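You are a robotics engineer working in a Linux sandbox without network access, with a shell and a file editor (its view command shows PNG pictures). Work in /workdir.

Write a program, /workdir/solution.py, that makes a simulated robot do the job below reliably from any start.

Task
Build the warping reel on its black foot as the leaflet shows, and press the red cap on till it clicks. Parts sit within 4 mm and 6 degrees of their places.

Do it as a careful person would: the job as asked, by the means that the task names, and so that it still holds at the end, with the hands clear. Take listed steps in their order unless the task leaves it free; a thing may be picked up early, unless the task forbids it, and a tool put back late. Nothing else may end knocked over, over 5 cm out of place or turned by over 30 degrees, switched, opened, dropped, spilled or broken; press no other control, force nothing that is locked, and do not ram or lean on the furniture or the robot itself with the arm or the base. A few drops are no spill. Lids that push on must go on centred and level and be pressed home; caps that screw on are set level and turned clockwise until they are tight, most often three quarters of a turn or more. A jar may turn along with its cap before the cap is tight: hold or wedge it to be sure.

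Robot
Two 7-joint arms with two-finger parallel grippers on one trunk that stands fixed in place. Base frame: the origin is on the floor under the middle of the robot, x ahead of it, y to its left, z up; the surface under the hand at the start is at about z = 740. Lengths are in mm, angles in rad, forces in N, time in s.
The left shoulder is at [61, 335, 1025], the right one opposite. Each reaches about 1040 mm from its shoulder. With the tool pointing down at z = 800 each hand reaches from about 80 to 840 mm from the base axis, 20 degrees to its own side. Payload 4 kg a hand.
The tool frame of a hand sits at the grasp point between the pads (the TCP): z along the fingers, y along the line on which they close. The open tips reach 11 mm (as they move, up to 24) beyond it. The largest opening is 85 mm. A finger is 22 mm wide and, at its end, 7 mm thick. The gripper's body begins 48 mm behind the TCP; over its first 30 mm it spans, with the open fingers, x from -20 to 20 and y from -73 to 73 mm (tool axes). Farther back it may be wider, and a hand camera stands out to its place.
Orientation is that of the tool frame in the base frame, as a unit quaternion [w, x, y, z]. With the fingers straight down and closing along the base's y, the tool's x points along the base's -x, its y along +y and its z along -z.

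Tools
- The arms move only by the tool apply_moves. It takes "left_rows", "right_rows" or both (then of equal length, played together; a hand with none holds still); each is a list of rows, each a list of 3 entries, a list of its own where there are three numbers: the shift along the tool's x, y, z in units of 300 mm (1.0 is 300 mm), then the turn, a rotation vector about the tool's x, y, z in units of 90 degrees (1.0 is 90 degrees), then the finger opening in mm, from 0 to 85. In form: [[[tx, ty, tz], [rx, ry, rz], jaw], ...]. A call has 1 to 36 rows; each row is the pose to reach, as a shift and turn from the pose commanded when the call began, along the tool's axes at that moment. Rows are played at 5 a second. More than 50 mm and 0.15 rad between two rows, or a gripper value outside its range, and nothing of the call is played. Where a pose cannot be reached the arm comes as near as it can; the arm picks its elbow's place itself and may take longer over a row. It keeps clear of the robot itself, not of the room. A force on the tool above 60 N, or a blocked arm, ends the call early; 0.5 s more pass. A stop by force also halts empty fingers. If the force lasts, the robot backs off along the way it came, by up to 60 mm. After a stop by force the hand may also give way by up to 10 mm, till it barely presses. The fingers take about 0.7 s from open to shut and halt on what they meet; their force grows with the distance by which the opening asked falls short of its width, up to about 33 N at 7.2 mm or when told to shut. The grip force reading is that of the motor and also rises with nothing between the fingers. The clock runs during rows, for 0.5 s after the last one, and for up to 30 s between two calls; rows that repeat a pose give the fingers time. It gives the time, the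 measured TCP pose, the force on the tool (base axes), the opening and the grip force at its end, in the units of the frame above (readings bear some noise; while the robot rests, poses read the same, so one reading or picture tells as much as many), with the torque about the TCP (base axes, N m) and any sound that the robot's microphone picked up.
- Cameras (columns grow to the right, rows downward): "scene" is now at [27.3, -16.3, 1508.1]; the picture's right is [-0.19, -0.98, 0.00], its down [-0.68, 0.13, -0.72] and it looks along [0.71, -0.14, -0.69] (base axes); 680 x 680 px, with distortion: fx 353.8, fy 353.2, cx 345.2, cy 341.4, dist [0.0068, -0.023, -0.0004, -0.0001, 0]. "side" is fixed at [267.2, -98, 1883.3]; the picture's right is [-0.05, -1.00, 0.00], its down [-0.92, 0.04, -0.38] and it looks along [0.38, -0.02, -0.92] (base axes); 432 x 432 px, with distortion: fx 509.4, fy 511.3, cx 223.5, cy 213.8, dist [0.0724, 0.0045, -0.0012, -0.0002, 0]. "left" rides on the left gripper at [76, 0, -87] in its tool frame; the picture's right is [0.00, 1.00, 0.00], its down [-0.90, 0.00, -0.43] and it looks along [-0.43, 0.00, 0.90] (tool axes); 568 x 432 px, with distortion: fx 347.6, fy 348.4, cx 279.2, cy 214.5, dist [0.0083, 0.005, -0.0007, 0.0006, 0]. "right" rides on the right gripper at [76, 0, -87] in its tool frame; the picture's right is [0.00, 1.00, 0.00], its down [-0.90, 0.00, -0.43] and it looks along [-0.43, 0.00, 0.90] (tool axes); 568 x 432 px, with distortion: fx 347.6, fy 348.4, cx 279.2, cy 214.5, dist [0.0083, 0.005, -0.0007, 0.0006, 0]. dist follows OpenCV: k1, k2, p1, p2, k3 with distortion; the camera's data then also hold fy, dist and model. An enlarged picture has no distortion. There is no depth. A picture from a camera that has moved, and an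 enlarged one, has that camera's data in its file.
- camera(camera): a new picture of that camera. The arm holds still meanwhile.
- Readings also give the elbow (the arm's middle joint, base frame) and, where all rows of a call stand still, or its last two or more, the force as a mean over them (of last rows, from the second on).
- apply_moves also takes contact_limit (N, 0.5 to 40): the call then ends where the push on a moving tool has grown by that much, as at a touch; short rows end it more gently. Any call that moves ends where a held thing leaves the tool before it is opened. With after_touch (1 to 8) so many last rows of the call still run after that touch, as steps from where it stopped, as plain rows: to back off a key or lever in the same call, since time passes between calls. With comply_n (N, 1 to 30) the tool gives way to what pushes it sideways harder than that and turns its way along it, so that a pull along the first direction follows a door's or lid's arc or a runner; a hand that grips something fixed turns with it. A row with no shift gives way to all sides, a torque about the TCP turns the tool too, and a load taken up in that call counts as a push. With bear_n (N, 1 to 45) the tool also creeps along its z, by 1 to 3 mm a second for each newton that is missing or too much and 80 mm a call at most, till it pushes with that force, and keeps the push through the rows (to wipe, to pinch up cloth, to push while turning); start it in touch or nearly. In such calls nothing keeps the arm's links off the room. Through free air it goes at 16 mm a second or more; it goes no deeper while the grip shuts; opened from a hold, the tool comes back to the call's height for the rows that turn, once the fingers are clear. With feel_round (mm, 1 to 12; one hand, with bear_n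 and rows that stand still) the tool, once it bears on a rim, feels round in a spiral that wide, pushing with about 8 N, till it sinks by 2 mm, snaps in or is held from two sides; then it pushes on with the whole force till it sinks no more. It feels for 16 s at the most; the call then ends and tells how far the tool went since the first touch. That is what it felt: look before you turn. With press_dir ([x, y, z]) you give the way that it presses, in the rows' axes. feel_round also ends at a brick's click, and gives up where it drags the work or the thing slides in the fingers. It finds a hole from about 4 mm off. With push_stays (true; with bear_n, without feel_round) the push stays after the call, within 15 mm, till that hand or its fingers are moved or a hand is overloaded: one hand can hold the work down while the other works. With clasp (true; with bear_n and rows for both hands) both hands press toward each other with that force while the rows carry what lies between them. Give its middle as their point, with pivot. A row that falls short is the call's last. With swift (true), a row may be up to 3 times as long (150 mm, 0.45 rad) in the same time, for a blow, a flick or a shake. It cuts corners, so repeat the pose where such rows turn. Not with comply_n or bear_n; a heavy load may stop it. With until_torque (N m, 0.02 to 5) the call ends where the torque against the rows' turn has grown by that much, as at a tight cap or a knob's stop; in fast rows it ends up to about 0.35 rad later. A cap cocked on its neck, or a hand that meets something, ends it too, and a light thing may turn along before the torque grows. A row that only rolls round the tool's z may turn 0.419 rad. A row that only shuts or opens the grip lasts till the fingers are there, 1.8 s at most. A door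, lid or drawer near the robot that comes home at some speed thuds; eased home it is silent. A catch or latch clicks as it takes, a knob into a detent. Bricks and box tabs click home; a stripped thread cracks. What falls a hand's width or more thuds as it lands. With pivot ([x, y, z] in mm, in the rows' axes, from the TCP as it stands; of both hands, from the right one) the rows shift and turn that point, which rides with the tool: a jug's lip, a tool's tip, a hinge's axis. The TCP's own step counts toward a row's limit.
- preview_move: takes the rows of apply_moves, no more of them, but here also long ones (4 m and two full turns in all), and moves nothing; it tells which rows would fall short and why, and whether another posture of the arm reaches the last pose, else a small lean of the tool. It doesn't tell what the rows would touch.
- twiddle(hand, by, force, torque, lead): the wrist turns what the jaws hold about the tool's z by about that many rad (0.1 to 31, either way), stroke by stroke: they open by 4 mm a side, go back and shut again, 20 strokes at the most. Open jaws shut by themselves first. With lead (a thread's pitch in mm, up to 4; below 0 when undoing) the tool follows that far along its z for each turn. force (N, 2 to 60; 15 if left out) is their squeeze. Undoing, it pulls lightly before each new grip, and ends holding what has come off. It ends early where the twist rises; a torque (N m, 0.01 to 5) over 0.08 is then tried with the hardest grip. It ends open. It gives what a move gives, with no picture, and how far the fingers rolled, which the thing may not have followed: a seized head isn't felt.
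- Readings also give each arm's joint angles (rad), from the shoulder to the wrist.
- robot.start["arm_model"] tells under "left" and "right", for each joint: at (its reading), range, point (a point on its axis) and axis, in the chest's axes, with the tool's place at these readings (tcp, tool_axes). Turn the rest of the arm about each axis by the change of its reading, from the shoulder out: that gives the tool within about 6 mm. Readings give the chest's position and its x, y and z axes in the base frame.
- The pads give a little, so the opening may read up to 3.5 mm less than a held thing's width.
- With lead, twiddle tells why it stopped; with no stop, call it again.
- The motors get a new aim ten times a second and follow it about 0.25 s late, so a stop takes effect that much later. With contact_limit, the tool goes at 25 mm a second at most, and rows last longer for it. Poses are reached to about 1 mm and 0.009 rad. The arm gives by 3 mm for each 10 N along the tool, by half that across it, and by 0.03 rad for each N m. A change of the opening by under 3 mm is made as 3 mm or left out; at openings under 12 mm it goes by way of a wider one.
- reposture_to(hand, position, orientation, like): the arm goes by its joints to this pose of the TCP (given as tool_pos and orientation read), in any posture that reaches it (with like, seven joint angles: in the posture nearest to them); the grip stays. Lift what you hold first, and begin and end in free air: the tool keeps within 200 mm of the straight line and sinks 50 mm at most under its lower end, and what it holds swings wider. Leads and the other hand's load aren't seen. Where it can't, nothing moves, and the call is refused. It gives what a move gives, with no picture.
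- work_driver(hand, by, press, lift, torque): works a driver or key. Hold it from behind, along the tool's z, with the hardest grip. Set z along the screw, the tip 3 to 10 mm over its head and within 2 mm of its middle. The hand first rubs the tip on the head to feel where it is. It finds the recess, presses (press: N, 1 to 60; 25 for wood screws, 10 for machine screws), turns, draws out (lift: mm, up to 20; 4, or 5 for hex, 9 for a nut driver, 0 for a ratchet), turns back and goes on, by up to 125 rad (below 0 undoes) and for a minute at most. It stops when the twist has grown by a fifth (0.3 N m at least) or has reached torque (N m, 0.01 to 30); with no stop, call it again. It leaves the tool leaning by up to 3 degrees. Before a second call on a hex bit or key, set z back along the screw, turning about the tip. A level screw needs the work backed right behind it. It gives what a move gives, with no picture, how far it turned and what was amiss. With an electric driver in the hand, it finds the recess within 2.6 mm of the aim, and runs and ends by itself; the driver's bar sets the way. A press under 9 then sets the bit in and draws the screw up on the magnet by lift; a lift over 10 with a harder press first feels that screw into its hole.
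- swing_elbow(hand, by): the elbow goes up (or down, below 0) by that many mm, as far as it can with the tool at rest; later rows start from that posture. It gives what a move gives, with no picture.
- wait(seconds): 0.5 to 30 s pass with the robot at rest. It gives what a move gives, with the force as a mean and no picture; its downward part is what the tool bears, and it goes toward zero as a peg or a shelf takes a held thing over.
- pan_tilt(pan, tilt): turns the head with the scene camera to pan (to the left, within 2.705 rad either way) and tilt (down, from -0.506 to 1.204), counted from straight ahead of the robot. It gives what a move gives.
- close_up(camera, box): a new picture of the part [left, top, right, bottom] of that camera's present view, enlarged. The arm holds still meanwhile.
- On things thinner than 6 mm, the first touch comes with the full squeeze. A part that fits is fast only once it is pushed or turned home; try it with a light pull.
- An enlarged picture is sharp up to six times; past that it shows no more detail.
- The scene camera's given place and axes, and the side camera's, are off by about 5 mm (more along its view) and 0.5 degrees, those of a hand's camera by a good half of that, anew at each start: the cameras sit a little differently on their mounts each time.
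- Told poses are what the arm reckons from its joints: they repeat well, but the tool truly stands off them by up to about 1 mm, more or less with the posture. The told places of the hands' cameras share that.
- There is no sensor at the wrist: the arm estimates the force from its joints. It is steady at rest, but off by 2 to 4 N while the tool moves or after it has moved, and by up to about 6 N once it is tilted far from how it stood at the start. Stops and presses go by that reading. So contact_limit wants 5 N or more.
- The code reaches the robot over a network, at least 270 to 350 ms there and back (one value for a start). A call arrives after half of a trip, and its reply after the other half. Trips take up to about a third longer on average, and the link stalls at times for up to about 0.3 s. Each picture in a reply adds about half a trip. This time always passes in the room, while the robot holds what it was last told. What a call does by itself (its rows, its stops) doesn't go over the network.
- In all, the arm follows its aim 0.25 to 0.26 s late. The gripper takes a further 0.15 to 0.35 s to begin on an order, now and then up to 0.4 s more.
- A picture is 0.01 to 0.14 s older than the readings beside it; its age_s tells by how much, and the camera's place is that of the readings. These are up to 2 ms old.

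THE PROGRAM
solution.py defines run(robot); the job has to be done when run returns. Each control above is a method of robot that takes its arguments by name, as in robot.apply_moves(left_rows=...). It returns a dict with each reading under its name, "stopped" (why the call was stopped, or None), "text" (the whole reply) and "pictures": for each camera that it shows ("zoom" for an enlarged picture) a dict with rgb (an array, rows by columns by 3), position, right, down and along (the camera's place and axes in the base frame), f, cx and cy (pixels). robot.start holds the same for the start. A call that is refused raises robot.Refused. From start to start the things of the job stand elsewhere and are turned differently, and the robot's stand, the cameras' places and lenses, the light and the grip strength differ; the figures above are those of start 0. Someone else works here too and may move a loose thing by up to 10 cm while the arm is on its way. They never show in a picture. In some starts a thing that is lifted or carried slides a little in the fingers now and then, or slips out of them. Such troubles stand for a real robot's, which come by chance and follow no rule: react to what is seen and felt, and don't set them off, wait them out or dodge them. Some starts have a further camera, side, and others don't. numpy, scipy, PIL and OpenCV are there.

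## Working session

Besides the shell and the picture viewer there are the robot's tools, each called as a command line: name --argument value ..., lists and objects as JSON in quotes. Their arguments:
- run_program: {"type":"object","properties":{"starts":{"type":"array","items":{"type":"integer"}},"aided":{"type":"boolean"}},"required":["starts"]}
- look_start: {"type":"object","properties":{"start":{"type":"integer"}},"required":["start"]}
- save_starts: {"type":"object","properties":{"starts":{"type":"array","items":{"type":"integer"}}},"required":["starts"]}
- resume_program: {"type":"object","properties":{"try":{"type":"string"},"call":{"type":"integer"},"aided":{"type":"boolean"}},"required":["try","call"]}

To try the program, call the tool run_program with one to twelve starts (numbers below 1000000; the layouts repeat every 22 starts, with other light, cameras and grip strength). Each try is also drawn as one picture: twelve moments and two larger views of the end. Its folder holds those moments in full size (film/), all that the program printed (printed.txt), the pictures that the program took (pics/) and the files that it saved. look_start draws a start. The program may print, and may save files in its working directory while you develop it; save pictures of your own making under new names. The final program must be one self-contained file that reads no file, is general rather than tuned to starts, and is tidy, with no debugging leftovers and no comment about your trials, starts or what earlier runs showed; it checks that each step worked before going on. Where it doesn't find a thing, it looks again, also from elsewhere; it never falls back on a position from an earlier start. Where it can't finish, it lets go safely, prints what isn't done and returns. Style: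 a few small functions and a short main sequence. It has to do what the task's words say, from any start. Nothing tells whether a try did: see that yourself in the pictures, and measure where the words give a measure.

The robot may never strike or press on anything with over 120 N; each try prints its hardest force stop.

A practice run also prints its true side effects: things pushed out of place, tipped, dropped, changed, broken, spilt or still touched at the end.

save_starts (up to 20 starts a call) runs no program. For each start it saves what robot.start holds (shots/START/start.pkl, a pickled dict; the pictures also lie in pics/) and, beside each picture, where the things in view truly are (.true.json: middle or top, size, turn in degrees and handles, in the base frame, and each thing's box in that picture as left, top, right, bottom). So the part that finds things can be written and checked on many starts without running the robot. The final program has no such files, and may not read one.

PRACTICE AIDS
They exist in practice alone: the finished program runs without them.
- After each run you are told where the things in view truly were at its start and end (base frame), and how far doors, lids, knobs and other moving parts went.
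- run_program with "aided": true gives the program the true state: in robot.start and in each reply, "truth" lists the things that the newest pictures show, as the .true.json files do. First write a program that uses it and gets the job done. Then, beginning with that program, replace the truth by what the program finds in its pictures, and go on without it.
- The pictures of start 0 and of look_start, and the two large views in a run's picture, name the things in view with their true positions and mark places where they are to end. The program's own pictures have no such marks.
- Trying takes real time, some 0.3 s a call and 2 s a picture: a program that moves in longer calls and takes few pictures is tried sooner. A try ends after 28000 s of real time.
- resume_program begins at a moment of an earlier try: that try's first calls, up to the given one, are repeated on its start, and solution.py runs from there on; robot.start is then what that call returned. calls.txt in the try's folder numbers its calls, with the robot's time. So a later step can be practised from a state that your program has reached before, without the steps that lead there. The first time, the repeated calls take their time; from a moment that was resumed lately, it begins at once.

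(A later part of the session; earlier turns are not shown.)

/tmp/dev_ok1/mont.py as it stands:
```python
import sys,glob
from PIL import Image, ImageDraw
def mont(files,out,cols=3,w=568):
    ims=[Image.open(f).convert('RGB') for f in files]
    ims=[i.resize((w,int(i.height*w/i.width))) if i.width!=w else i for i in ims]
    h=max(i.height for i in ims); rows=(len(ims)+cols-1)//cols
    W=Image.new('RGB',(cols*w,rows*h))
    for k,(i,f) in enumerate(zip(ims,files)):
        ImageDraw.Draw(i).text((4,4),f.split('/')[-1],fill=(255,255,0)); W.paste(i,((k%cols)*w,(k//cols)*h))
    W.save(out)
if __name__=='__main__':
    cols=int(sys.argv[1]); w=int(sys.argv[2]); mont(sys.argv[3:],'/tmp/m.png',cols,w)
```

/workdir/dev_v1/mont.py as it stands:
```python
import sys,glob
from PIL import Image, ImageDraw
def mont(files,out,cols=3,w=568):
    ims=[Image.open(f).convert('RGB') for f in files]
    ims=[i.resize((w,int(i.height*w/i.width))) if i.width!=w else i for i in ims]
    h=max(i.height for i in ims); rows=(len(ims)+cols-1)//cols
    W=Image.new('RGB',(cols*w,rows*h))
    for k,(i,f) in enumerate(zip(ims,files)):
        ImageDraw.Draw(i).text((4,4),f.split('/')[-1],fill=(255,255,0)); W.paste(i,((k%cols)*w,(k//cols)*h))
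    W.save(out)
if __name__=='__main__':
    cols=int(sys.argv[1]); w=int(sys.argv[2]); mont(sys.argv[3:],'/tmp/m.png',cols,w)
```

```bash
cd /workdir; cat dev/p1_geom.py; cat dev/env.py; cat dev/build.sh; cat dev/brief2.sh
```

```text
"""Builds the warping reel: ring, lower cross, four staves, upper cross, cap.

Every part is found by its colour and measured by fitting its edges to pictures of a hand camera.
Just before it goes on, the held part and its seat are measured in the same picture.
Lengths are in mm, angles in degrees; a pose is a 4 x 4 matrix in the base frame.
"""
from contextlib import suppress
from functools import cached_property, lru_cache, partial
from itertools import accumulate, chain, islice, product

import cv2
import numpy as np
from numpy.linalg import inv, norm
from scipy.optimize import least_squares
from scipy.spatial import ConvexHull, KDTree
from scipy.spatial.transform import Rotation

TABLE_Z = 740.0
UP = np.array([0.0, 0.0, 1.0])


# ---------------------------------------------------------------- poses

def frame(at=(0, 0, 0), axes=np.eye(3)):
    pose = np.eye(4)
    pose[:3, :3], pose[:3, 3] = axes, at
    return pose


def shift(x=0.0, y=0.0, z=0.0):
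    return frame((x, y, z))


def turn(x=0.0, y=0.0, z=0.0, about=(0, 0, 0)):
    """The turn by a rotation vector about a point."""
    axes = Rotation.from_rotvec([x, y, z], degrees=True).as_matrix()
    return frame(about - axes @ about, axes)


def turn_of(pose):
    return Rotation.from_matrix(pose[:3, :3]).as_rotvec(degrees=True)


def carry(pose, points):
    return np.asarray(points, float) @ pose[:3, :3].T + pose[:3, 3]


def unit(vectors):
    return vectors / np.maximum(norm(vectors, axis=-1, keepdims=True), 1e-9)


def bearing(vector):
    return np.degrees(np.arctan2(vector[1], vector[0]))


def angle_between(a, b):
    return np.degrees(np.arccos(np.clip(unit(a) @ unit(b), -1, 1)))


def wrapped(angle, period=360.0):
    return (angle + period / 2) % period - period / 2


def between(start, end, share):
    """The pose that lies this share of the straight way from one pose to another."""
    axes = start[:3, :3] @ turn(*(share * turn_of(inv(start) @ end)))[:3, :3]
    return frame(start[:3, 3] + share * (end[:3, 3] - start[:3, 3]), axes)


def span(start, end):
    """How far apart two poses are, with each degree of turn counted as 3 mm."""
    way = inv(start) @ end
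    return norm(way[:3, 3]) + 3 * norm(turn_of(way))


def heading_of(tool):
    """The side of the tool that the camera is on."""
    return bearing(tool[:3, 1]) + 90


def aside(tool, swing, way, rise=0.0):
    """The tool's pose, raised and shifted on the level at an angle to its heading."""
    return frame(carry(turn(z=heading_of(tool) + swing), (way, 0, rise))) @ tool


def pointing(heading, tilt):
    """Tool axes with the fingers tilted from straight down toward a heading, and the camera on top."""
    return turn(z=heading) @ turn(y=-tilt) @ turn(x=180)


# ---------------------------------------------------------------- shapes

def line(start, end, spacing):
    """Points along a line, each followed by its direction."""
    start, end = np.asarray(start, float), np.asarray(end, float)
    count = max(int(round(norm(end - start) / spacing)), 1)
    points = start + np.outer((np.arange(count) + 0.5) / count, end - start)
    return np.hstack([points, np.tile(unit(end - start), (count, 1))])


def circle(radius, z, x=0.0, count=None):
    """Points round a level circle, each followed by its direction."""
    count = count or int(np.clip(8 * radius, 24, 96))
    angle = np.arange(count) * 2 * np.pi / count
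    cos, sin, zero = np.cos(angle), np.sin(angle), np.zeros(count)
    return np.c_[x + radius * cos, radius * sin, zero + z, -sin, cos, zero]


def box(xs, ys, zs):
    return np.array(list(product(xs, ys, zs)), float)


def ball(centre, radius):
    return centre + radius * np.vstack([np.eye(3), -np.eye(3)])


def prism_edges(outline, half_width, spacing):
    """The edges of an outline in x and z that is drawn out along y."""
    edges = [line((x, -half_width, z), (x, half_width, z), spacing / 1.5) for x, z in outline]
    for (x0, z0), (x1, z1), y in zip(outline * 2, (outline[1:] + outline[:1]) * 2,
                                     np.repeat([-half_width, half_width], len(outline))):
        edges.append(line((x0, y, z0), (x1, y, z1), spacing))
    return np.vstack(edges)


class Shape:
    """A solid made of convex pieces, each given by its corners, with the edges that show in a picture."""

    def __init__(self, pieces, edges=np.empty((0, 6)), name="", colour=""):
        self.pieces, self.sharp_edges, self.name, self.colour = pieces, edges, name, colour
        self.hulls = [ConvexHull(piece) for piece in pieces]
        self.planes = [np.unique(hull.equations.round(4), axis=0) for hull in self.hulls]
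        self.corners = np.vstack(pieces)

    @cached_property
    def skin(self):
        """Points on the surface, close enough together to test for collisions."""
        points = [self.corners]
        for hull in self.hulls:
            ends = {tuple(sorted((face[k], face[k - 1]))) for face in hull.simplices for k in range(3)}
            points += [line(hull.points[a], hull.points[b], 8)[:, :3] for a, b in ends]
        points = np.vstack(points)
        cells = np.unique(np.floor(points / 5), axis=0, return_index=True)[1]
        return np.vstack([self.corners, points[cells]])

    def edges(self, eye):
        return self.sharp_edges

    def gap(self, points):
        """How far each point is outside the solid, or somewhat less."""
        return np.min([(points @ planes[:, :3].T + planes[:, 3]).max(1) for planes in self.planes], axis=0)

    def hides(self, points, eye, swell):
        """Which points lie behind the solid, swollen by a margin, as seen from the eye."""
        hidden = np.zeros(len(points), bool)
        for planes in self.planes:
            outside = points @ planes[:, :3].T + planes[:, 3] - swell
            slope = (eye - points) @ planes[:, :3].T
            crossing = -outside / np.where(np.abs(slope) < 1e-9, 1e-9, slope)
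            enter = np.where(slope < 0, crossing, 0).max(1)
            leave = np.where(slope >= 0, crossing, 0.85).min(1)
            hidden |= np.maximum(enter, 0) < np.minimum(leave, 0.85)
        return hidden


class Turned(Shape):
    """A solid of revolution about z, given as convex sections, each a list of (radius, z)."""

    def __init__(self, sections, bores=(), name="", colour=""):
        self.sections = sections
        pieces = [np.vstack([circle(r, z, count=20)[:, :3] for r, z in section]) for section in sections]
        rims = sorted({rim for section in sections for rim in section} | set(bores))
        super().__init__(pieces, np.vstack([circle(r, z) for r, z in rims]), name, colour)

    def edges(self, eye):
        """The rims, and the outlines of the walls as seen from the eye."""
        edges = [self.sharp_edges]
        for section in self.sections:
            for (r0, z0), (r1, z1) in zip(section, section[1:]):
                cos = (r0 + (r1 - r0) * (eye[2] - z0) / (z1 - z0)) / max(norm(eye[:2]), 1e-6)
                for side in (-1, 1) if abs(cos) < 1 else ():
                    angle = np.arctan2(eye[1], eye[0]) + side * np.arccos(cos)
                    x, y = np.cos(angle), np.sin(angle)
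                    spacing = 2.5 if z1 - z0 > 30 else 1.0
                    edges.append(line((r0 * x, r0 * y, z0), (r1 * x, r1 * y, z1), spacing))
        return np.vstack(edges)


class Thing:
    """A shape at a pose; `sure` tells that the pose was measured from close by, and `score` how well it showed."""

    def __init__(self, shape, pose):
        self.shape, self.pose, self.sure, self.score = shape, pose, False, 1.0

    @property
    def at(self):
        return self.pose[:3, 3]

    def gap(self, points):
        """The least distance of these points from the thing, up to 30 mm."""
        local = carry(inv(self.pose), points)
        corners = self.shape.corners
        near = local[((local > corners.min(0) - 30) & (local < corners.max(0) + 30)).all(1)]
        return min(self.shape.gap(near).min(), 30.0) if len(near) else 30.0

    def clearance(self, others):
        skin = carry(self.pose, self.shape.skin)
        gaps = [other.gap(skin) for other in others]
        gaps += [self.gap(carry(other.pose, other.shape.skin)) for other, gap in zip(others, gaps) if gap < 30]
        return min(gaps, default=30.0)

    def corners(self):
        return carry(self.pose, self.shape.corners)

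    def lowest(self):
        return self.corners()[:, 2].min()

    def surroundings(self, margin):
        return np.vstack([self.corners() + step for step in ball(0, margin)])

    def hides(self, points, eye, swell):
        back = inv(self.pose)
        return self.shape.hides(carry(back, points), carry(back, eye), swell)


# ---------------------------------------------------------------- the parts of the kit and the hand

HOLE_X, NOTCH_X = 116.0, 13.7
BOSS_TOP, AXLE_TOP = 26.0, 202.0
LOWER_CROSS, UPPER_CROSS, CAP_LEVEL = BOSS_TOP + 17, BOSS_TOP + 155, AXLE_TOP - 1

FOOT = Turned([[(76, 0), (78, 13), (31, 19)], [(31, 19), (27, BOSS_TOP)],
               [(5, BOSS_TOP), (5, 190.5), (4, 191.5)], [(3, 191.5), (3, 200), (2, AXLE_TOP)]],
              name="foot", colour="grey")
FOOT_RIM = circle(78, 13)[:, :3]
RING = Turned([[(26.9, -4), (26.9, 4)]], [(5.3, -4), (5.3, 4)], "bearing ring", "white")
STAVE = Turned([[(2.5, -76), (5, -71), (5, -60)], [(9, -60), (9, 60)], [(5, 60), (5, 71), (2.5, 76)]],
               name="stave", colour="tan")
CAP = Turned([[(11, -9), (11, 4.6), (6.8, 9)]], [(3.3, -9)], "cap", "red")
ARM = Shape([box((-130, -NOTCH_X), (-13, 13), (-9, 9)), box((NOTCH_X, 130), (-13, 13), (-9, 9)),
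             box((-20, 20), (-13, 13), (-9, 0))],
            np.vstack([prism_edges([(-130, -9), (130, -9), (130, 9), (NOTCH_X, 9), (NOTCH_X, 0), (-NOTCH_X, 0),
                                    (-NOTCH_X, 9), (-130, 9)], 13, 3)]
                      + [circle(5.6, z, x) for x, top in ((-HOLE_X, 9), (0, 0), (HOLE_X, 9)) for z in (-9, top)]),
            "cross arm", "orange")
ARM_MIDDLE = Shape(ARM.pieces, ARM.sharp_edges[np.abs(ARM.sharp_edges[:, 0]) < 15])
ARM_END = Shape([box((-40, 14), (-13, 13), (-9, 9))],
                ARM.sharp_edges[ARM.sharp_edges[:, 0] > HOLE_X - 25] - (HOLE_X, 0, 0, 0, 0, 0))
DETAILS = {ARM: ARM_MIDDLE, STAVE: Turned(STAVE.sections[::2])}
AXLE_TIP = Turned([[(5, 188), *FOOT.sections[2][1:]], FOOT.sections[3]])
RACK = Shape([box((-105, 105), (-80, 80), (0, 6)), box((-15, 93), (-55, 55), (6, 24))],
             np.vstack([prism_edges([(-105, 0), (105, 0), (105, 6), (-105, 6)], 80, 5),
                        prism_edges([(-15, 6), (93, 6), (93, 24), (-15, 24)], 55, 5)]), "rack", "tan")
RACK_HOLES = [(x, y, 84.0) for x in (10, 68) for y in (-30, 30)]
LEAFLET = Shape([np.vstack([box((0, 193), (-210, 210), (0,)), box((94, 99), (-210, 210), (265,))])],
                prism_edges([(0, 0), (96, 265)], 210, 8))

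CAMERA_MOUNT = shift(76, 0, -87) @ turn(y=-25.5) @ turn(z=90)
UPPER_ARM, FOREARM, WRIST_BEHIND = 420.8, 314.3, 309.5


def tip_reach(opening):
    """How far the finger tips, which move on an arc, reach beyond the TCP."""
    return 23.0 + 57.15 * (np.sqrt(1 - (opening / 114.3 - 0.103) ** 2) - 0.995)


@lru_cache
def finger_tips(opening):
    tip, half = tip_reach(opening), opening / 2
    return Shape([box((-11, 11), (half, half + 7.5), (tip - 38, tip)) * (1, side, 1) for side in (-1, 1)])


@lru_cache
def hand_body(opening):
    """The hand without its finger tips: links, body, cameras and wrist."""
    tip, half = tip_reach(opening), opening / 2
    link = np.vstack([box((-14, 14), (half + 1, half + 10), (tip - 35,)),
                      box((-14, 14), (half + 1, half + 32), (tip - 48, tip - 57)),
                      box((-20, 20), (5, 62 + opening / 9), (-64, -92))])
    barrel = [np.vstack([circle(r, z, count=10)[:, :3] for z in zs])
              for r, zs in ((42, (-90, -150)), (46, (-150, -260)), (62, (-260, -365)))]
    return Shape([link, link * (1, -1, 1), box((-20, 20), (-25, 25), (-90, -48)), *barrel,
                  carry(CAMERA_MOUNT, box((-20, 20), (-14, 14), (-27, 0))), box((30, 78), (-8, 8), (-130, -100)),
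                  box((30, 86), (-48, 48), (-170, -135)), box((-55, -30), (-18, 18), (-120, -76))])


def hand_at(pose, opening):
    return [Thing(finger_tips(round(opening)), pose), Thing(hand_body(round(opening)), pose)]


import glob
for _f in sorted(glob.glob('/workdir/dev/p[0-9]_*.py'))+['/workdir/dev/dbg.py']: exec(compile(open(_f).read(),_f,'exec'))
#!/bin/bash
# build.sh [final | nosave | path/to/bench_N.z]
cd /workdir; cat dev/p[0-9]_*.py > solution.py
if [ "$1" != final ]; then python3 - "$1" <<'E' >> solution.py
import sys,base64,os
a=sys.argv[1]; st=base64.b64encode(open(a,'rb').read()).decode() if os.path.isfile(a) else ''
print(open('dev/footer.py').read().replace('__SAVE__',str(a!='nosave')).replace('__STATE__',st).replace('__DROPS__',os.environ.get('DROPS','{}')))
E
fi
python3 -c "import ast;ast.parse(open('/workdir/solution.py').read())"; wc -l solution.py
for d in runs/$1*/; do echo "== $d"; grep "^\[" $d/printed.txt | grep "TROUBLE\|stopped\|MISSED\|SOUND\|let go\|calib \|seated?.* 0\.[5-9][0-9]* [01]\.\|held \|lowered\|DROP\|END\|fit.*False\|PRESS" | grep -v "fit inspect" | sed 's/stopped in row/row/; s/: the force on the tool changed.*/ force/; s/; the commanded.*//; s/, .press_dir.*)\]}/}/; s/ yaw [-0-9.]* lean/ lean/' | cut -c1-140; done
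```

```bash
cd /workdir; grep "^\[" runs/023_start10/printed.txt | cut -c1-160 | sed -n '150,330p' | grep -v "CPU\|travel\|fit inspect"
```

```text
[577s #231]    fit follow_foot foot [597.9, -145.7, 740.0] yaw 0.0 lean [0.0, 0.0] True 0.65
[577s #231]    seated? cross arm [597.7, -142.0, 800.2] yaw -76.5 lean [0.1, 0.5] 0.44 0.75
[577s #231] scan 1 cross arm 
[577s #231]       cross arm [623.2, 214.6, 755.0] yaw -6.2 lean [-0.0, -0.0] DOWN False 0.88
[577s #231] scan 1 bearing ring 
[577s #231] scan 1 cap 
[577s #231]       cap [603.2, -470.4, 751.0] yaw 0.0 lean [0.0, 0.0] False 0.84
[577s #231] scan 1 stave 
[577s #231]       rack [621.0, -440.2, 740.0] yaw 10.1 lean [-0.0, 0.0] False 0.83
[577s #232]    fit follow_foot foot [598.1, -145.7, 740.0] yaw 0.0 lean [0.0, 0.0] True 0.65
[577s #232]    seated? cross arm [595.2, -142.3, 801.3] yaw -77.0 lean [0.3, 0.4] 0.46 0.83
[577s #232] scan 1 cross arm 
[577s #232]       cross arm [623.2, 214.6, 755.0] yaw -6.2 lean [-0.0, -0.0] DOWN False 0.88
[577s #232]       cross arm [742.3, -186.6, 755.0] yaw 89.3 lean [0.0, -0.0] False 0.6
[577s #232] scan 1 bearing ring 
[577s #232] scan 1 cap 
[577s #232]       cap [603.2, -470.4, 751.0] yaw 0.0 lean [0.0, 0.0] False 0.84
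[577s #232] scan 1 stave 
[577s #232]       rack [621.0, -440.2, 740.0] yaw 10.1 lean [-0.0, 0.0] False 0.83
[596s #236]    seated? cross arm [598.1, -145.7, 921.0] yaw -83.4 lean [0.0, 0.0] 0.0 0.0
[596s #236] scan 2 cross arm sure
[596s #236]       cross arm [623.2, 214.6, 755.0] yaw -6.2 lean [-0.0, -0.0] DOWN False 0.0
[612s #240]    seated? cross arm [598.1, -145.7, 921.0] yaw -83.4 lean [0.0, 0.0] 0.0 0.0
[612s #240] scan 2 cross arm sure
[612s #240]       cross arm [623.2, 214.6, 755.0] yaw -6.2 lean [-0.0, -0.0] DOWN False 0.0
[619s #244]    seated? cross arm [595.3, -147.4, 796.8] yaw -83.8 lean [-0.7, -1.3] 0.46 1.0
[619s #244] scan 2 cross arm sure
[619s #244]       cross arm [623.2, 214.6, 755.0] yaw -6.2 lean [-0.0, -0.0] DOWN False 0.0
[630s #248]    seated? cross arm [594.5, -149.3, 801.0] yaw -96.5 lean [-0.0, -0.2] 0.03 0.0
[630s #248] scan 2 cross arm sure
[630s #248]       cross arm [623.2, 214.6, 755.0] yaw -6.2 lean [-0.0, -0.0] DOWN False 0.0
[655s #254]    seated? cross arm [598.6, -146.7, 908.2] yaw -84.3 lean [-0.9, -6.2] 0.57 1.0
[655s #254] scan 2 cross arm sure
[655s #254]       cross arm [623.2, 214.6, 755.0] yaw -6.2 lean [-0.0, -0.0] DOWN False 0.0
[681s #260]    seated? cross arm [598.1, -145.7, 921.0] yaw -83.4 lean [0.0, 0.0] 0.0 0.0
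[681s #260] scan 2 cross arm sure
[681s #260]       cross arm [623.2, 214.6, 755.0] yaw -6.2 lean [-0.0, -0.0] DOWN False 0.0
[686s #264]    seated? cross arm [598.1, -145.7, 921.0] yaw -83.4 lean [0.0, 0.0] 0.0 0.0
[686s #264] scan 2 cross arm sure
[686s #264]       cross arm [623.2, 214.6, 755.0] yaw -6.2 lean [-0.0, -0.0] DOWN False 0.0
[698s #269]    seated? cross arm [603.6, -150.7, 798.9] yaw -98.7 lean [0.0, -0.4] 0.23 0.87
[698s #269] scan 2 cross arm sure
[698s #269]       cross arm [623.2, 214.6, 755.0] yaw -6.2 lean [-0.0, -0.0] DOWN False 0.41
[711s #273]    seated? cross arm [599.5, -144.6, 801.0] yaw -83.5 lean [0.2, 1.0] 0.29 0.97
[711s #273] scan 2 cross arm sure
[711s #273]       cross arm [622.3, 216.1, 755.4] yaw -5.8 lean [0.0, 1.6] DOWN True 0.88
[722s #277]    seated? cross arm [598.1, -145.7, 921.0] yaw -83.4 lean [0.0, 0.0] 0.0 0.0
[722s #277] scan 2 cross arm sure
[722s #277]       cross arm [622.3, 216.1, 755.4] yaw -5.8 lean [0.0, 1.6] DOWN True 0.43
[722s #277]       cross arm [623.6, 238.8, 780.8] yaw -3.2 lean [-3.6, -86.2] True 0.7
[722s #277] TROUBLE there is no cross arm that can be taken
[745s #279]    fit follow_foot foot [598.1, -145.7, 740.0] yaw 0.0 lean [0.0, 0.0] True 0.65
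[745s #279]    seated? cross arm [595.3, -142.2, 801.5] yaw -76.8 lean [0.4, 0.5] 0.46 0.82
[745s #279] scan 1 cross arm 
[745s #279]       cross arm [623.3, 214.6, 755.0] yaw -6.2 lean [-0.0, -0.0] DOWN False 0.88
[745s #279]       cross arm [742.3, -186.5, 755.0] yaw 89.3 lean [0.0, -0.0] False 0.6
[745s #279] scan 1 bearing ring 
[745s #279] scan 1 cap 
[745s #279]       cap [603.3, -470.4, 751.0] yaw 0.0 lean [0.0, 0.0] False 0.84
[745s #279] scan 1 stave 
[745s #279]       rack [621.0, -440.2, 740.0] yaw 10.1 lean [-0.0, 0.0] False 0.83
[758s #283]    seated? cross arm [601.5, -144.5, 802.5] yaw -76.6 lean [0.1, -1.7] 0.32 0.89
[758s #283] scan 2 cross arm sure
[758s #283]       cross arm [623.3, 214.6, 755.0] yaw -6.2 lean [-0.0, -0.0] DOWN False 0.0
[776s #285]    fit follow_foot foot [598.1, -145.7, 740.0] yaw 0.0 lean [0.0, 0.0] True 0.65
[776s #285]    seated? cross arm [597.9, -141.9, 800.1] yaw -76.4 lean [0.1, 0.4] 0.45 0.74
[776s #285] scan 1 cross arm 
[776s #285]       cross arm [623.2, 214.6, 755.0] yaw -6.2 lean [-0.0, -0.0] DOWN False 0.88
[776s #285]       cross arm [742.3, -186.5, 755.0] yaw 89.3 lean [0.0, -0.0] False 0.6
[776s #285] scan 1 bearing ring 
[776s #285] scan 1 cap 
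[776s #285]       cap [603.2, -470.4, 751.0] yaw 0.0 lean [0.0, 0.0] False 0.84
[776s #285] scan 1 stave 
[776s #285]       rack [621.0, -440.2, 740.0] yaw 10.1 lean [-0.0, 0.0] False 0.83
[789s #289]    seated? cross arm [599.7, -144.8, 797.2] yaw -77.2 lean [0.4, -0.8] 0.35 0.83
[789s #289] scan 2 cross arm sure
[789s #289]       cross arm [623.2, 214.6, 755.0] yaw -6.2 lean [-0.0, -0.0] DOWN False 0.0
[806s #293]    seated? cross arm [598.1, -145.7, 921.0] yaw -83.4 lean [0.0, 0.0] 0.0 0.0
[806s #293] scan 2 cross arm sure
[806s #293]       cross arm [623.2, 214.6, 755.0] yaw -6.2 lean [-0.0, -0.0] DOWN False 0.0
[812s #297]    seated? cross arm [600.2, -146.9, 802.1] yaw -84.0 lean [1.3, -1.4] 0.34 0.97
[812s #297] scan 2 cross arm sure
[812s #297]       cross arm [623.2, 214.6, 755.0] yaw -6.2 lean [-0.0, -0.0] DOWN False 0.0
[823s #301]    seated? cross arm [601.8, -143.0, 796.7] yaw -32.9 lean [0.7, -0.6] 0.06 0.1
[823s #301] scan 2 cross arm sure
[823s #301]       cross arm [623.2, 214.6, 755.0] yaw -6.2 lean [-0.0, -0.0] DOWN False 0.0
[852s #308]    seated? cross arm [599.5, -148.0, 915.7] yaw -83.9 lean [-0.1, -2.4] 0.4 1.0
[852s #308] scan 2 cross arm sure
[852s #308]       cross arm [623.2, 214.6, 755.0] yaw -6.2 lean [-0.0, -0.0] DOWN False 0.0
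[878s #314]    seated? cross arm [598.1, -145.7, 921.0] yaw -83.4 lean [0.0, 0.0] 0.0 0.0
[878s #314] scan 2 cross arm sure
[878s #314]       cross arm [623.2, 214.6, 755.0] yaw -6.2 lean [-0.0, -0.0] DOWN False 0.0
[884s #318]    seated? cross arm [598.1, -145.7, 921.0] yaw -83.4 lean [0.0, 0.0] 0.0 0.0
[884s #318] scan 2 cross arm sure
[884s #318]       cross arm [623.2, 214.6, 755.0] yaw -6.2 lean [-0.0, -0.0] DOWN False 0.0
[895s #323]    seated? cross arm [602.8, -147.2, 800.1] yaw -97.1 lean [0.3, -0.2] 0.23 0.93
[895s #323] scan 2 cross arm sure
[895s #323]       cross arm [623.2, 214.6, 755.0] yaw -6.2 lean [-0.0, -0.0] DOWN False 0.35
[909s #327]    seated? cross arm [599.3, -144.6, 800.8] yaw -83.6 lean [0.0, 0.8] 0.29 0.97
[909s #327] scan 2 cross arm sure
[909s #327]       cross arm [622.3, 216.0, 755.5] yaw -5.7 lean [-0.1, 1.3] DOWN True 0.88
[920s #331]    seated? cross arm [598.1, -145.7, 921.0] yaw -83.4 lean [0.0, 0.0] 0.0 0.0
[920s #331] scan 2 cross arm sure
[920s #331]       cross arm [622.3, 216.0, 755.5] yaw -5.7 lean [-0.1, 1.3] DOWN True 0.43
[920s #331]       cross arm [629.4, 233.0, 778.7] yaw -8.7 lean [-4.0, -2.5] DOWN True 0.69
[920s #331] TAKE cross arm [629.4, 233.0, 778.7] yaw -8.7 lean [-4.0, -2.5] DOWN at [576.0, 242.0, 798.1] head -8 tilt 48
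[937s #333]    fit take cross arm [629.4, 233.0, 778.7] yaw -8.7 lean [-4.0, -2.5] DOWN False 0.16
[937s #333] TROUBLE the cross arm is not where it was
[937s #333] took left 38.0 at [576.1, 241.7, 839.5] head -9 tilt 48 [0.003, 0.674, -0.19, 2.368, -0.068, -0.74, 0.098]
[942s #335]    fit follow_foot foot [598.1, -145.7, 740.0] yaw 0.0 lean [0.0, 0.0] True 0.65
[942s #335]    seated? cross arm [595.4, -142.2, 801.5] yaw -76.8 lean [0.3, 0.4] 0.46 0.82
[942s #335] scan 1 cross arm 
[942s #335]       cross arm [623.2, 214.6, 755.0] yaw -6.2 lean [-0.0, -0.0] DOWN False 0.88
[942s #335]       cross arm [742.3, -186.6, 755.0] yaw 89.3 lean [0.0, -0.0] False 0.61
[942s #335] scan 1 bearing ring 
[942s #335] scan 1 cap 
[942s #335]       cap [603.1, -470.3, 751.0] yaw 0.0 lean [0.0, 0.0] False 0.85
[942s #335] scan 1 stave 
[942s #335]       rack [621.0, -440.2, 740.0] yaw 10.1 lean [-0.0, 0.0] False 0.83
[956s #339]    seated? cross arm [600.3, -144.6, 800.1] yaw -77.0 lean [0.2, -1.0] 0.35 0.88
[956s #339] scan 2 cross arm sure
[956s #339]       cross arm [623.2, 214.6, 755.0] yaw -6.2 lean [-0.0, -0.0] DOWN False 0.0
[973s #341]    fit follow_foot foot [598.1, -145.7, 740.0] yaw 0.0 lean [0.0, 0.0] True 0.65
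[973s #341]    seated? cross arm [595.3, -142.2, 801.5] yaw -76.8 lean [0.3, 0.5] 0.46 0.82
[973s #341] scan 1 cross arm 
[973s #341]       cross arm [623.2, 214.6, 755.0] yaw -6.2 lean [-0.0, -0.0] DOWN False 0.88
[973s #341]       cross arm [742.3, -186.5, 755.0] yaw 89.3 lean [0.0, -0.0] False 0.6
```

```bash
cd /workdir; python3 dev/mont.py 1 1136 runs/023_start10/ov_277_scan.jpg runs/023_start10/ov_254_scan.jpg; cat dev/dbg.py; cat dev/ed.py
```

```text
# dev helpers: exec'd on top of the solution's namespace
import json, glob
def load(f, corr=np.eye(4), opening=None):
    d=json.load(open(f.replace('.png','.json'))); d={k:(np.array(v) if isinstance(v,list) else v) for k,v in d.items()}
    d['rgb']=cv2.imread(f)[:,:,::-1].copy(); v=View(d,corr)
    if opening is not None: v.hand=hand_at(v.pose@inv(corr)@inv(CAMERA_MOUNT),opening)
    return v
def overlay(view, things, others=(), k=1):
    im=np.clip(view.rgb,0,255).astype(np.uint8)[:,:,::-1].copy()
    if k!=1: im=cv2.resize(im,None,fx=k,fy=k,interpolation=cv2.INTER_CUBIC)
    if things:
        P,_=visible_edges(things,view,others)
        for u,v in view.pixels(P):
            cv2.circle(im,(int(round(((u+.5)*k-.5)*16)),int(round(((v+.5)*k-.5)*16))),12,(255,255,0),-1,cv2.LINE_AA,4)
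    return im
def classes(view):
    im=np.zeros(view.rgb.shape,np.uint8)
    for n,c in dict(green=(0,90,0),grey=(80,80,80),tan=(110,170,200),orange=(0,120,255),red=(0,0,255),white=(255,255,255)).items(): im[view.colours[n]>0]=c
    return im
def sheet(ims,cols=3,w=568,out='/tmp/m.png'):
    ims=[cv2.resize(i,(w,int(i.shape[0]*w/i.shape[1])),interpolation=cv2.INTER_AREA) for i in ims]; h=max(i.shape[0] for i in ims)
    W=np.zeros((h*((len(ims)+cols-1)//cols),w*cols,3),np.uint8)
    for k,i in enumerate(ims): W[(k//cols)*h:(k//cols)*h+i.shape[0],(k%cols)*w:(k%cols+1)*w]=i
    cv2.imwrite(out,W)
def desc(t): return f"{t.shape.name} at {np.round(t.at,2)} yaw {bearing(t.pose[:3,0]):.2f} axis {np.round(np.degrees(np.arcsin(np.clip(t.pose[:2,2],-1,1))),1)}{'' if t.pose[2,2]>0 else ' DOWN'}"
np.set_printoptions(precision=2,suppress=True,linewidth=170)
import pickle, os
def state(f):
    """load a st_*.pkl: returns dict with Things and Views"""
    d=pickle.load(open(f,'rb')); G=globals()
    def T(t):
        if not t: return None
        x=Thing(G[t[0]],t[1].copy()); x.sure=len(t)>2 and t[2]; return x
    views=[]
    js=sorted(glob.glob(os.path.dirname(f)+'/pics/*.json'))
    for call,corr,hand in d['views']:
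        best=None
        for j in js:
            m=json.load(open(j)); e=np.abs(np.array(list(m['position'])+[m['f'],m['cx'],m['cy']])-call).sum()
            if best is None or e<best[0]: best=(e,j)
        v=load(best[1].replace('.json','.png'),corr); v.file=best[1]
        if hand: v.hand=hand_at(hand[0],hand[1])
        if d['table'] is not None: v.keep_to(d['table'])
        views.append(v)
    d['views']=views
    for k in ('foot','leaflet','rack','thing'): d[k]=T(d.get(k))
    for k in ('built','loose'): d[k]=[T(t) for t in d[k]]
    d['held']={n:T(h[1]) for n,h in d['hands'].items()}
    d['fixed']=[t for t in [d['foot'],d['leaflet'],d['rack']]+d['built'] if t]
    return d
def sub(f,a,b,n=1):
    f='/workdir/dev/'+f; s=open(f).read(); assert s.count(a)>=1,(f,a); assert n!=1 or s.count(a)==1,('many',f,a); open(f,'w').write(s.replace(a,b))
def block(f,start,end,new):
    f='/workdir/dev/'+f; s=open(f).read(); a=s.index(start); b=s.index(end,a+1) if end else len(s); open(f,'w').write(s[:a]+new+s[b:])
```

View /tmp/m.png

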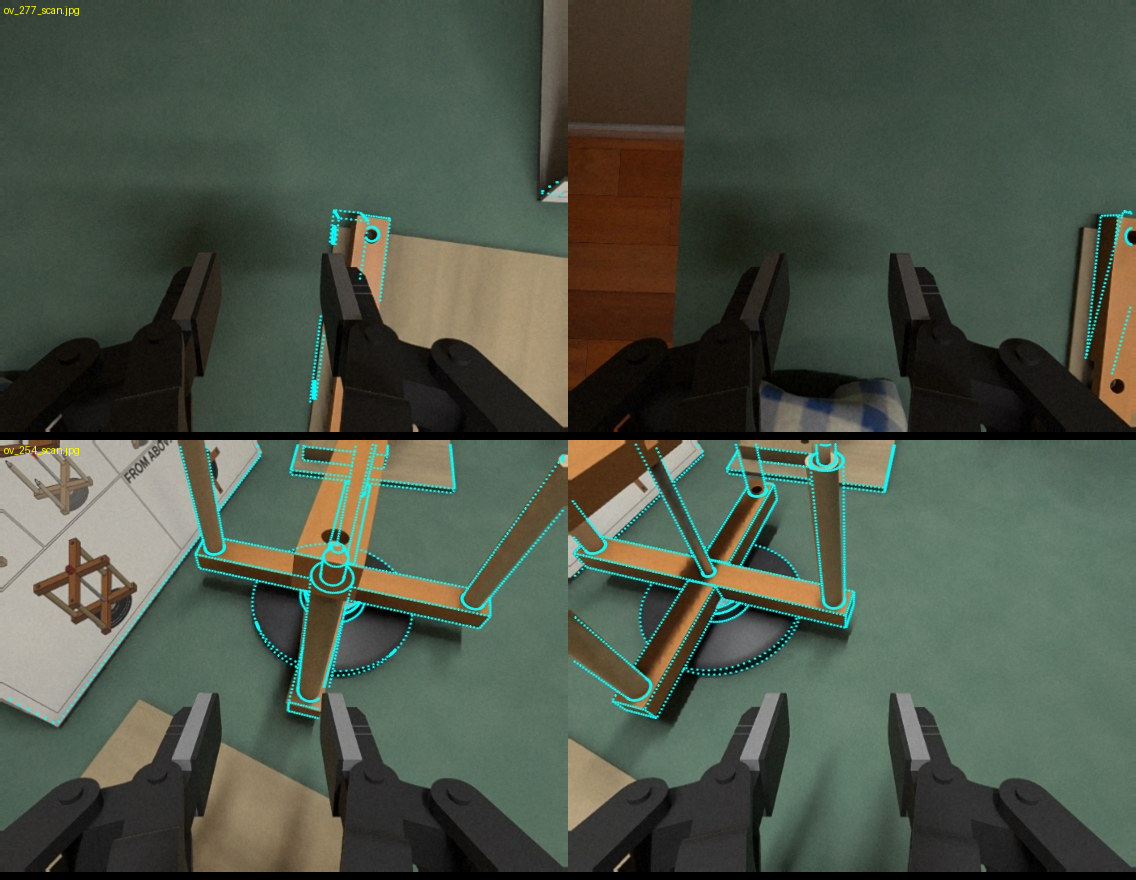

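```bash
cd /workdir; grep -h "MISSED" runs/02[23]*/printed.txt | cut -c1-200; for s in 8 9 11 12 13; do echo == $s; grep "^\[" runs/023_start$s/printed.txt | grep -B3 -A2 MISSED | cut -c1-170; done
```

```text
[202s #60]    MISSED right [-5.6  2.6  2.1] [ 0.5 -0.5 -0.1] [0.278, 0.977, -0.489, 2.009, -0.408, -0.831, 0.567] at [606.2, 20.5, 805.8] head 27 tilt 54 4
[214s #64]    MISSED right [ 8.3 -3.  -1.6] [-0.4 -0.7 -0.6] [-0.965, 0.133, -0.415, 1.805, 0.061, 0.967, 0.019] at [400.0, -560.0, 1030.0] head -30 tilt 15 36
[590s #231]    MISSED right [ 4.3  2.6 -1.7] [-0.   0.6  0.5] [0.428, 0.469, -0.246, 1.78, 0.328, 0.421, -0.326] at [534.6, -4.1, 932.5] head 33 tilt 28 27
[85s #27]    MISSED right [-5.   0.7 -0.3] [ 0.2 -0.3 -0.5] [1.232, 0.902, 0.333, 1.56, 1.152, 0.784, -2.203] at [585.5, 58.1, 890.2] head -15 tilt 58 17
[659s #286]    MISSED left [ 4.3  1.1 -3.2] [-0.1  0.2 -0.3] [1.11, 1.014, 0.876, 0.974, -0.127, 1.175, -1.262] at [645.9, -4.7, 934.2] head 39 tilt 35 4
[731s #322]    MISSED right [ 3.8  2.9 -3.6] [-0.1  0.2  0. ] [0.864, 0.883, 0.824, 1.009, -0.71, 1.119, 0.365] at [678.3, 29.0, 956.7] head 30 tilt 20 10
[711s #306]    MISSED right [ 3.1  2.  -3.9] [-0.3  0.4 -0.1] [0.41, 0.766, -0.246, 1.073, 0.246, 0.977, -0.23] at [663.2, 14.8, 957.2] head 25 tilt 20 10
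== 8
[24s #7]       stave [666.9, -199.0, 824.1] yaw 11.6 lean [0.2, 0.0] False 0.65
[24s #7]       rack [663.1, -230.4, 740.0] yaw 11.6 lean [0.0, -0.0] False 0.82
[53s #15] calib left [-0.16  0.19 -1.77] [-0.27 -0.02  0.21] foot [689.8, 28.7, 740.0] yaw 0.0 lean [0.0, 0.0]
[85s #27]    MISSED right [-5.   0.7 -0.3] [ 0.2 -0.3 -0.5] [1.232, 0.902, 0.333, 1.56, 1.152, 0.784, -2.203] at [585.5, 58.1, 890.2] head -15 tilt 58 17
[87s #28]    travel right [0.75, 0.8] now 0.86 [1.23, 0.902, 0.335, 1.548, 1.147, 0.796, -2.197]
[87s #29] calib right [-1.99  1.57  0.06] [-0.08  0.04 -0.11] foot [687.8, 30.2, 740.0] yaw 0.0 lean [0.0, 0.0]
--
[639s #282] over: off [-0.1  0.  38.3]
[649s #284]    PRESS {'contact_limit': 16} [646.4  -4.7 949.4] [648.6  -3.9 952.8] [-1.6, 0.9, 0.3] None
[657s #285]    PRESS {'contact_limit': 16} [646.4  -4.7 941.1] [648.6  -3.9 944.8] [-1.8, 0.7, 0.5] None
[659s #286]    MISSED left [ 4.3  1.1 -3.2] [-0.1  0.2 -0.3] [1.11, 1.014, 0.876, 0.974, -0.127, 1.175, -1.262] at [645.9, -4.7, 934.2] head 39 tilt 35 4
[659s #286] lowered: True off [ 0.1 -0.5  0.1] [-0.2, -0.1, 3.8]
[662s #289]    seated? cross arm [688.6, 29.3, 921.7] yaw 39.1 lean [-0.1, -0.0] DOWN 0.87 1.0
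--
[714s #312]    fit measure_seat x [687.3, 30.5, 740.0] yaw 0.0 lean [0.0, 0.0] True 0.83
[714s #312] seat [687.3  30.5 941. ] at [667.2, 14.1, 984.2] head 29 tilt 20 [0.874, 0.827, 0.845, 1.052, -0.716, 1.152, 0.384]
[728s #321] over: off [-0.   0.4 18.2]
[731s #322]    MISSED right [ 3.8  2.9 -3.6] [-0.1  0.2  0. ] [0.864, 0.883, 0.824, 1.009, -0.71, 1.119, 0.365] at [678.3, 29.0, 956.7] head 30 tilt 20 10
[731s #322] lowered: True off [0.3 0.5 1.8] [0.5, 0.4, 4.1]
[731s #323]    SOUND 'heard' snap ['heard: snap']
== 9
[698s #299]    fit measure_seat x [670.3, 16.2, 740.0] yaw -0.0 lean [-0.0, 0.0] True 0.82
[698s #299] seat [670.3  16.2 941. ] at [650.6, 3.6, 984.3] head 24 tilt 20 [0.412, 0.709, -0.246, 1.11, 0.253, 1.005, -0.243]
[708s #305] over: off [ 0.1 -0.6 18.2]
[711s #306]    MISSED right [ 3.1  2.  -3.9] [-0.3  0.4 -0.1] [0.41, 0.766, -0.246, 1.073, 0.246, 0.977, -0.23] at [663.2, 14.8, 957.2] head 25 tilt 20 10
[711s #306] lowered: True off [0.1 0.4 1.8] [-1.7, -0.7, 6.4]
[711s #307]    SOUND 'heard' snap ['heard: snap']
== 11
[558s #216] TAKE stave [711.9, -240.7, 824.0] yaw 0.1 lean [-0.4, -0.0] at [708.8, -240.8, 873.2] head 3 tilt 28
[564s #219]    fit take stave [711.3, -240.2, 824.0] yaw 0.1 lean [-0.0, -0.1] True 0.67
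[582s #229] took right 17.9 at [708.3, -240.1, 918.1] head 3 tilt 28 [0.096, 0.634, -0.101, 1.527, 0.232, 0.504, -0.291]
[590s #231]    MISSED right [ 4.3  2.6 -1.7] [-0.   0.6  0.5] [0.428, 0.469, -0.246, 1.78, 0.328, 0.421, -0.326] at [534.6, -4.1, 932.5] head 33 tilt 28 27
[591s #232]    travel right [1.5, 1.49] now 1.57 [0.436, 0.475, -0.246, 1.778, 0.332, 0.435, -0.325]
[591s #234] held stave [537.0, -2.8, 883.1] yaw 30.1 lean [0.4, 0.1] moved [ 0.2 -0.8  0.1] [ 0.1  0.1 -0. ] 0.71
== 12
== 13
```

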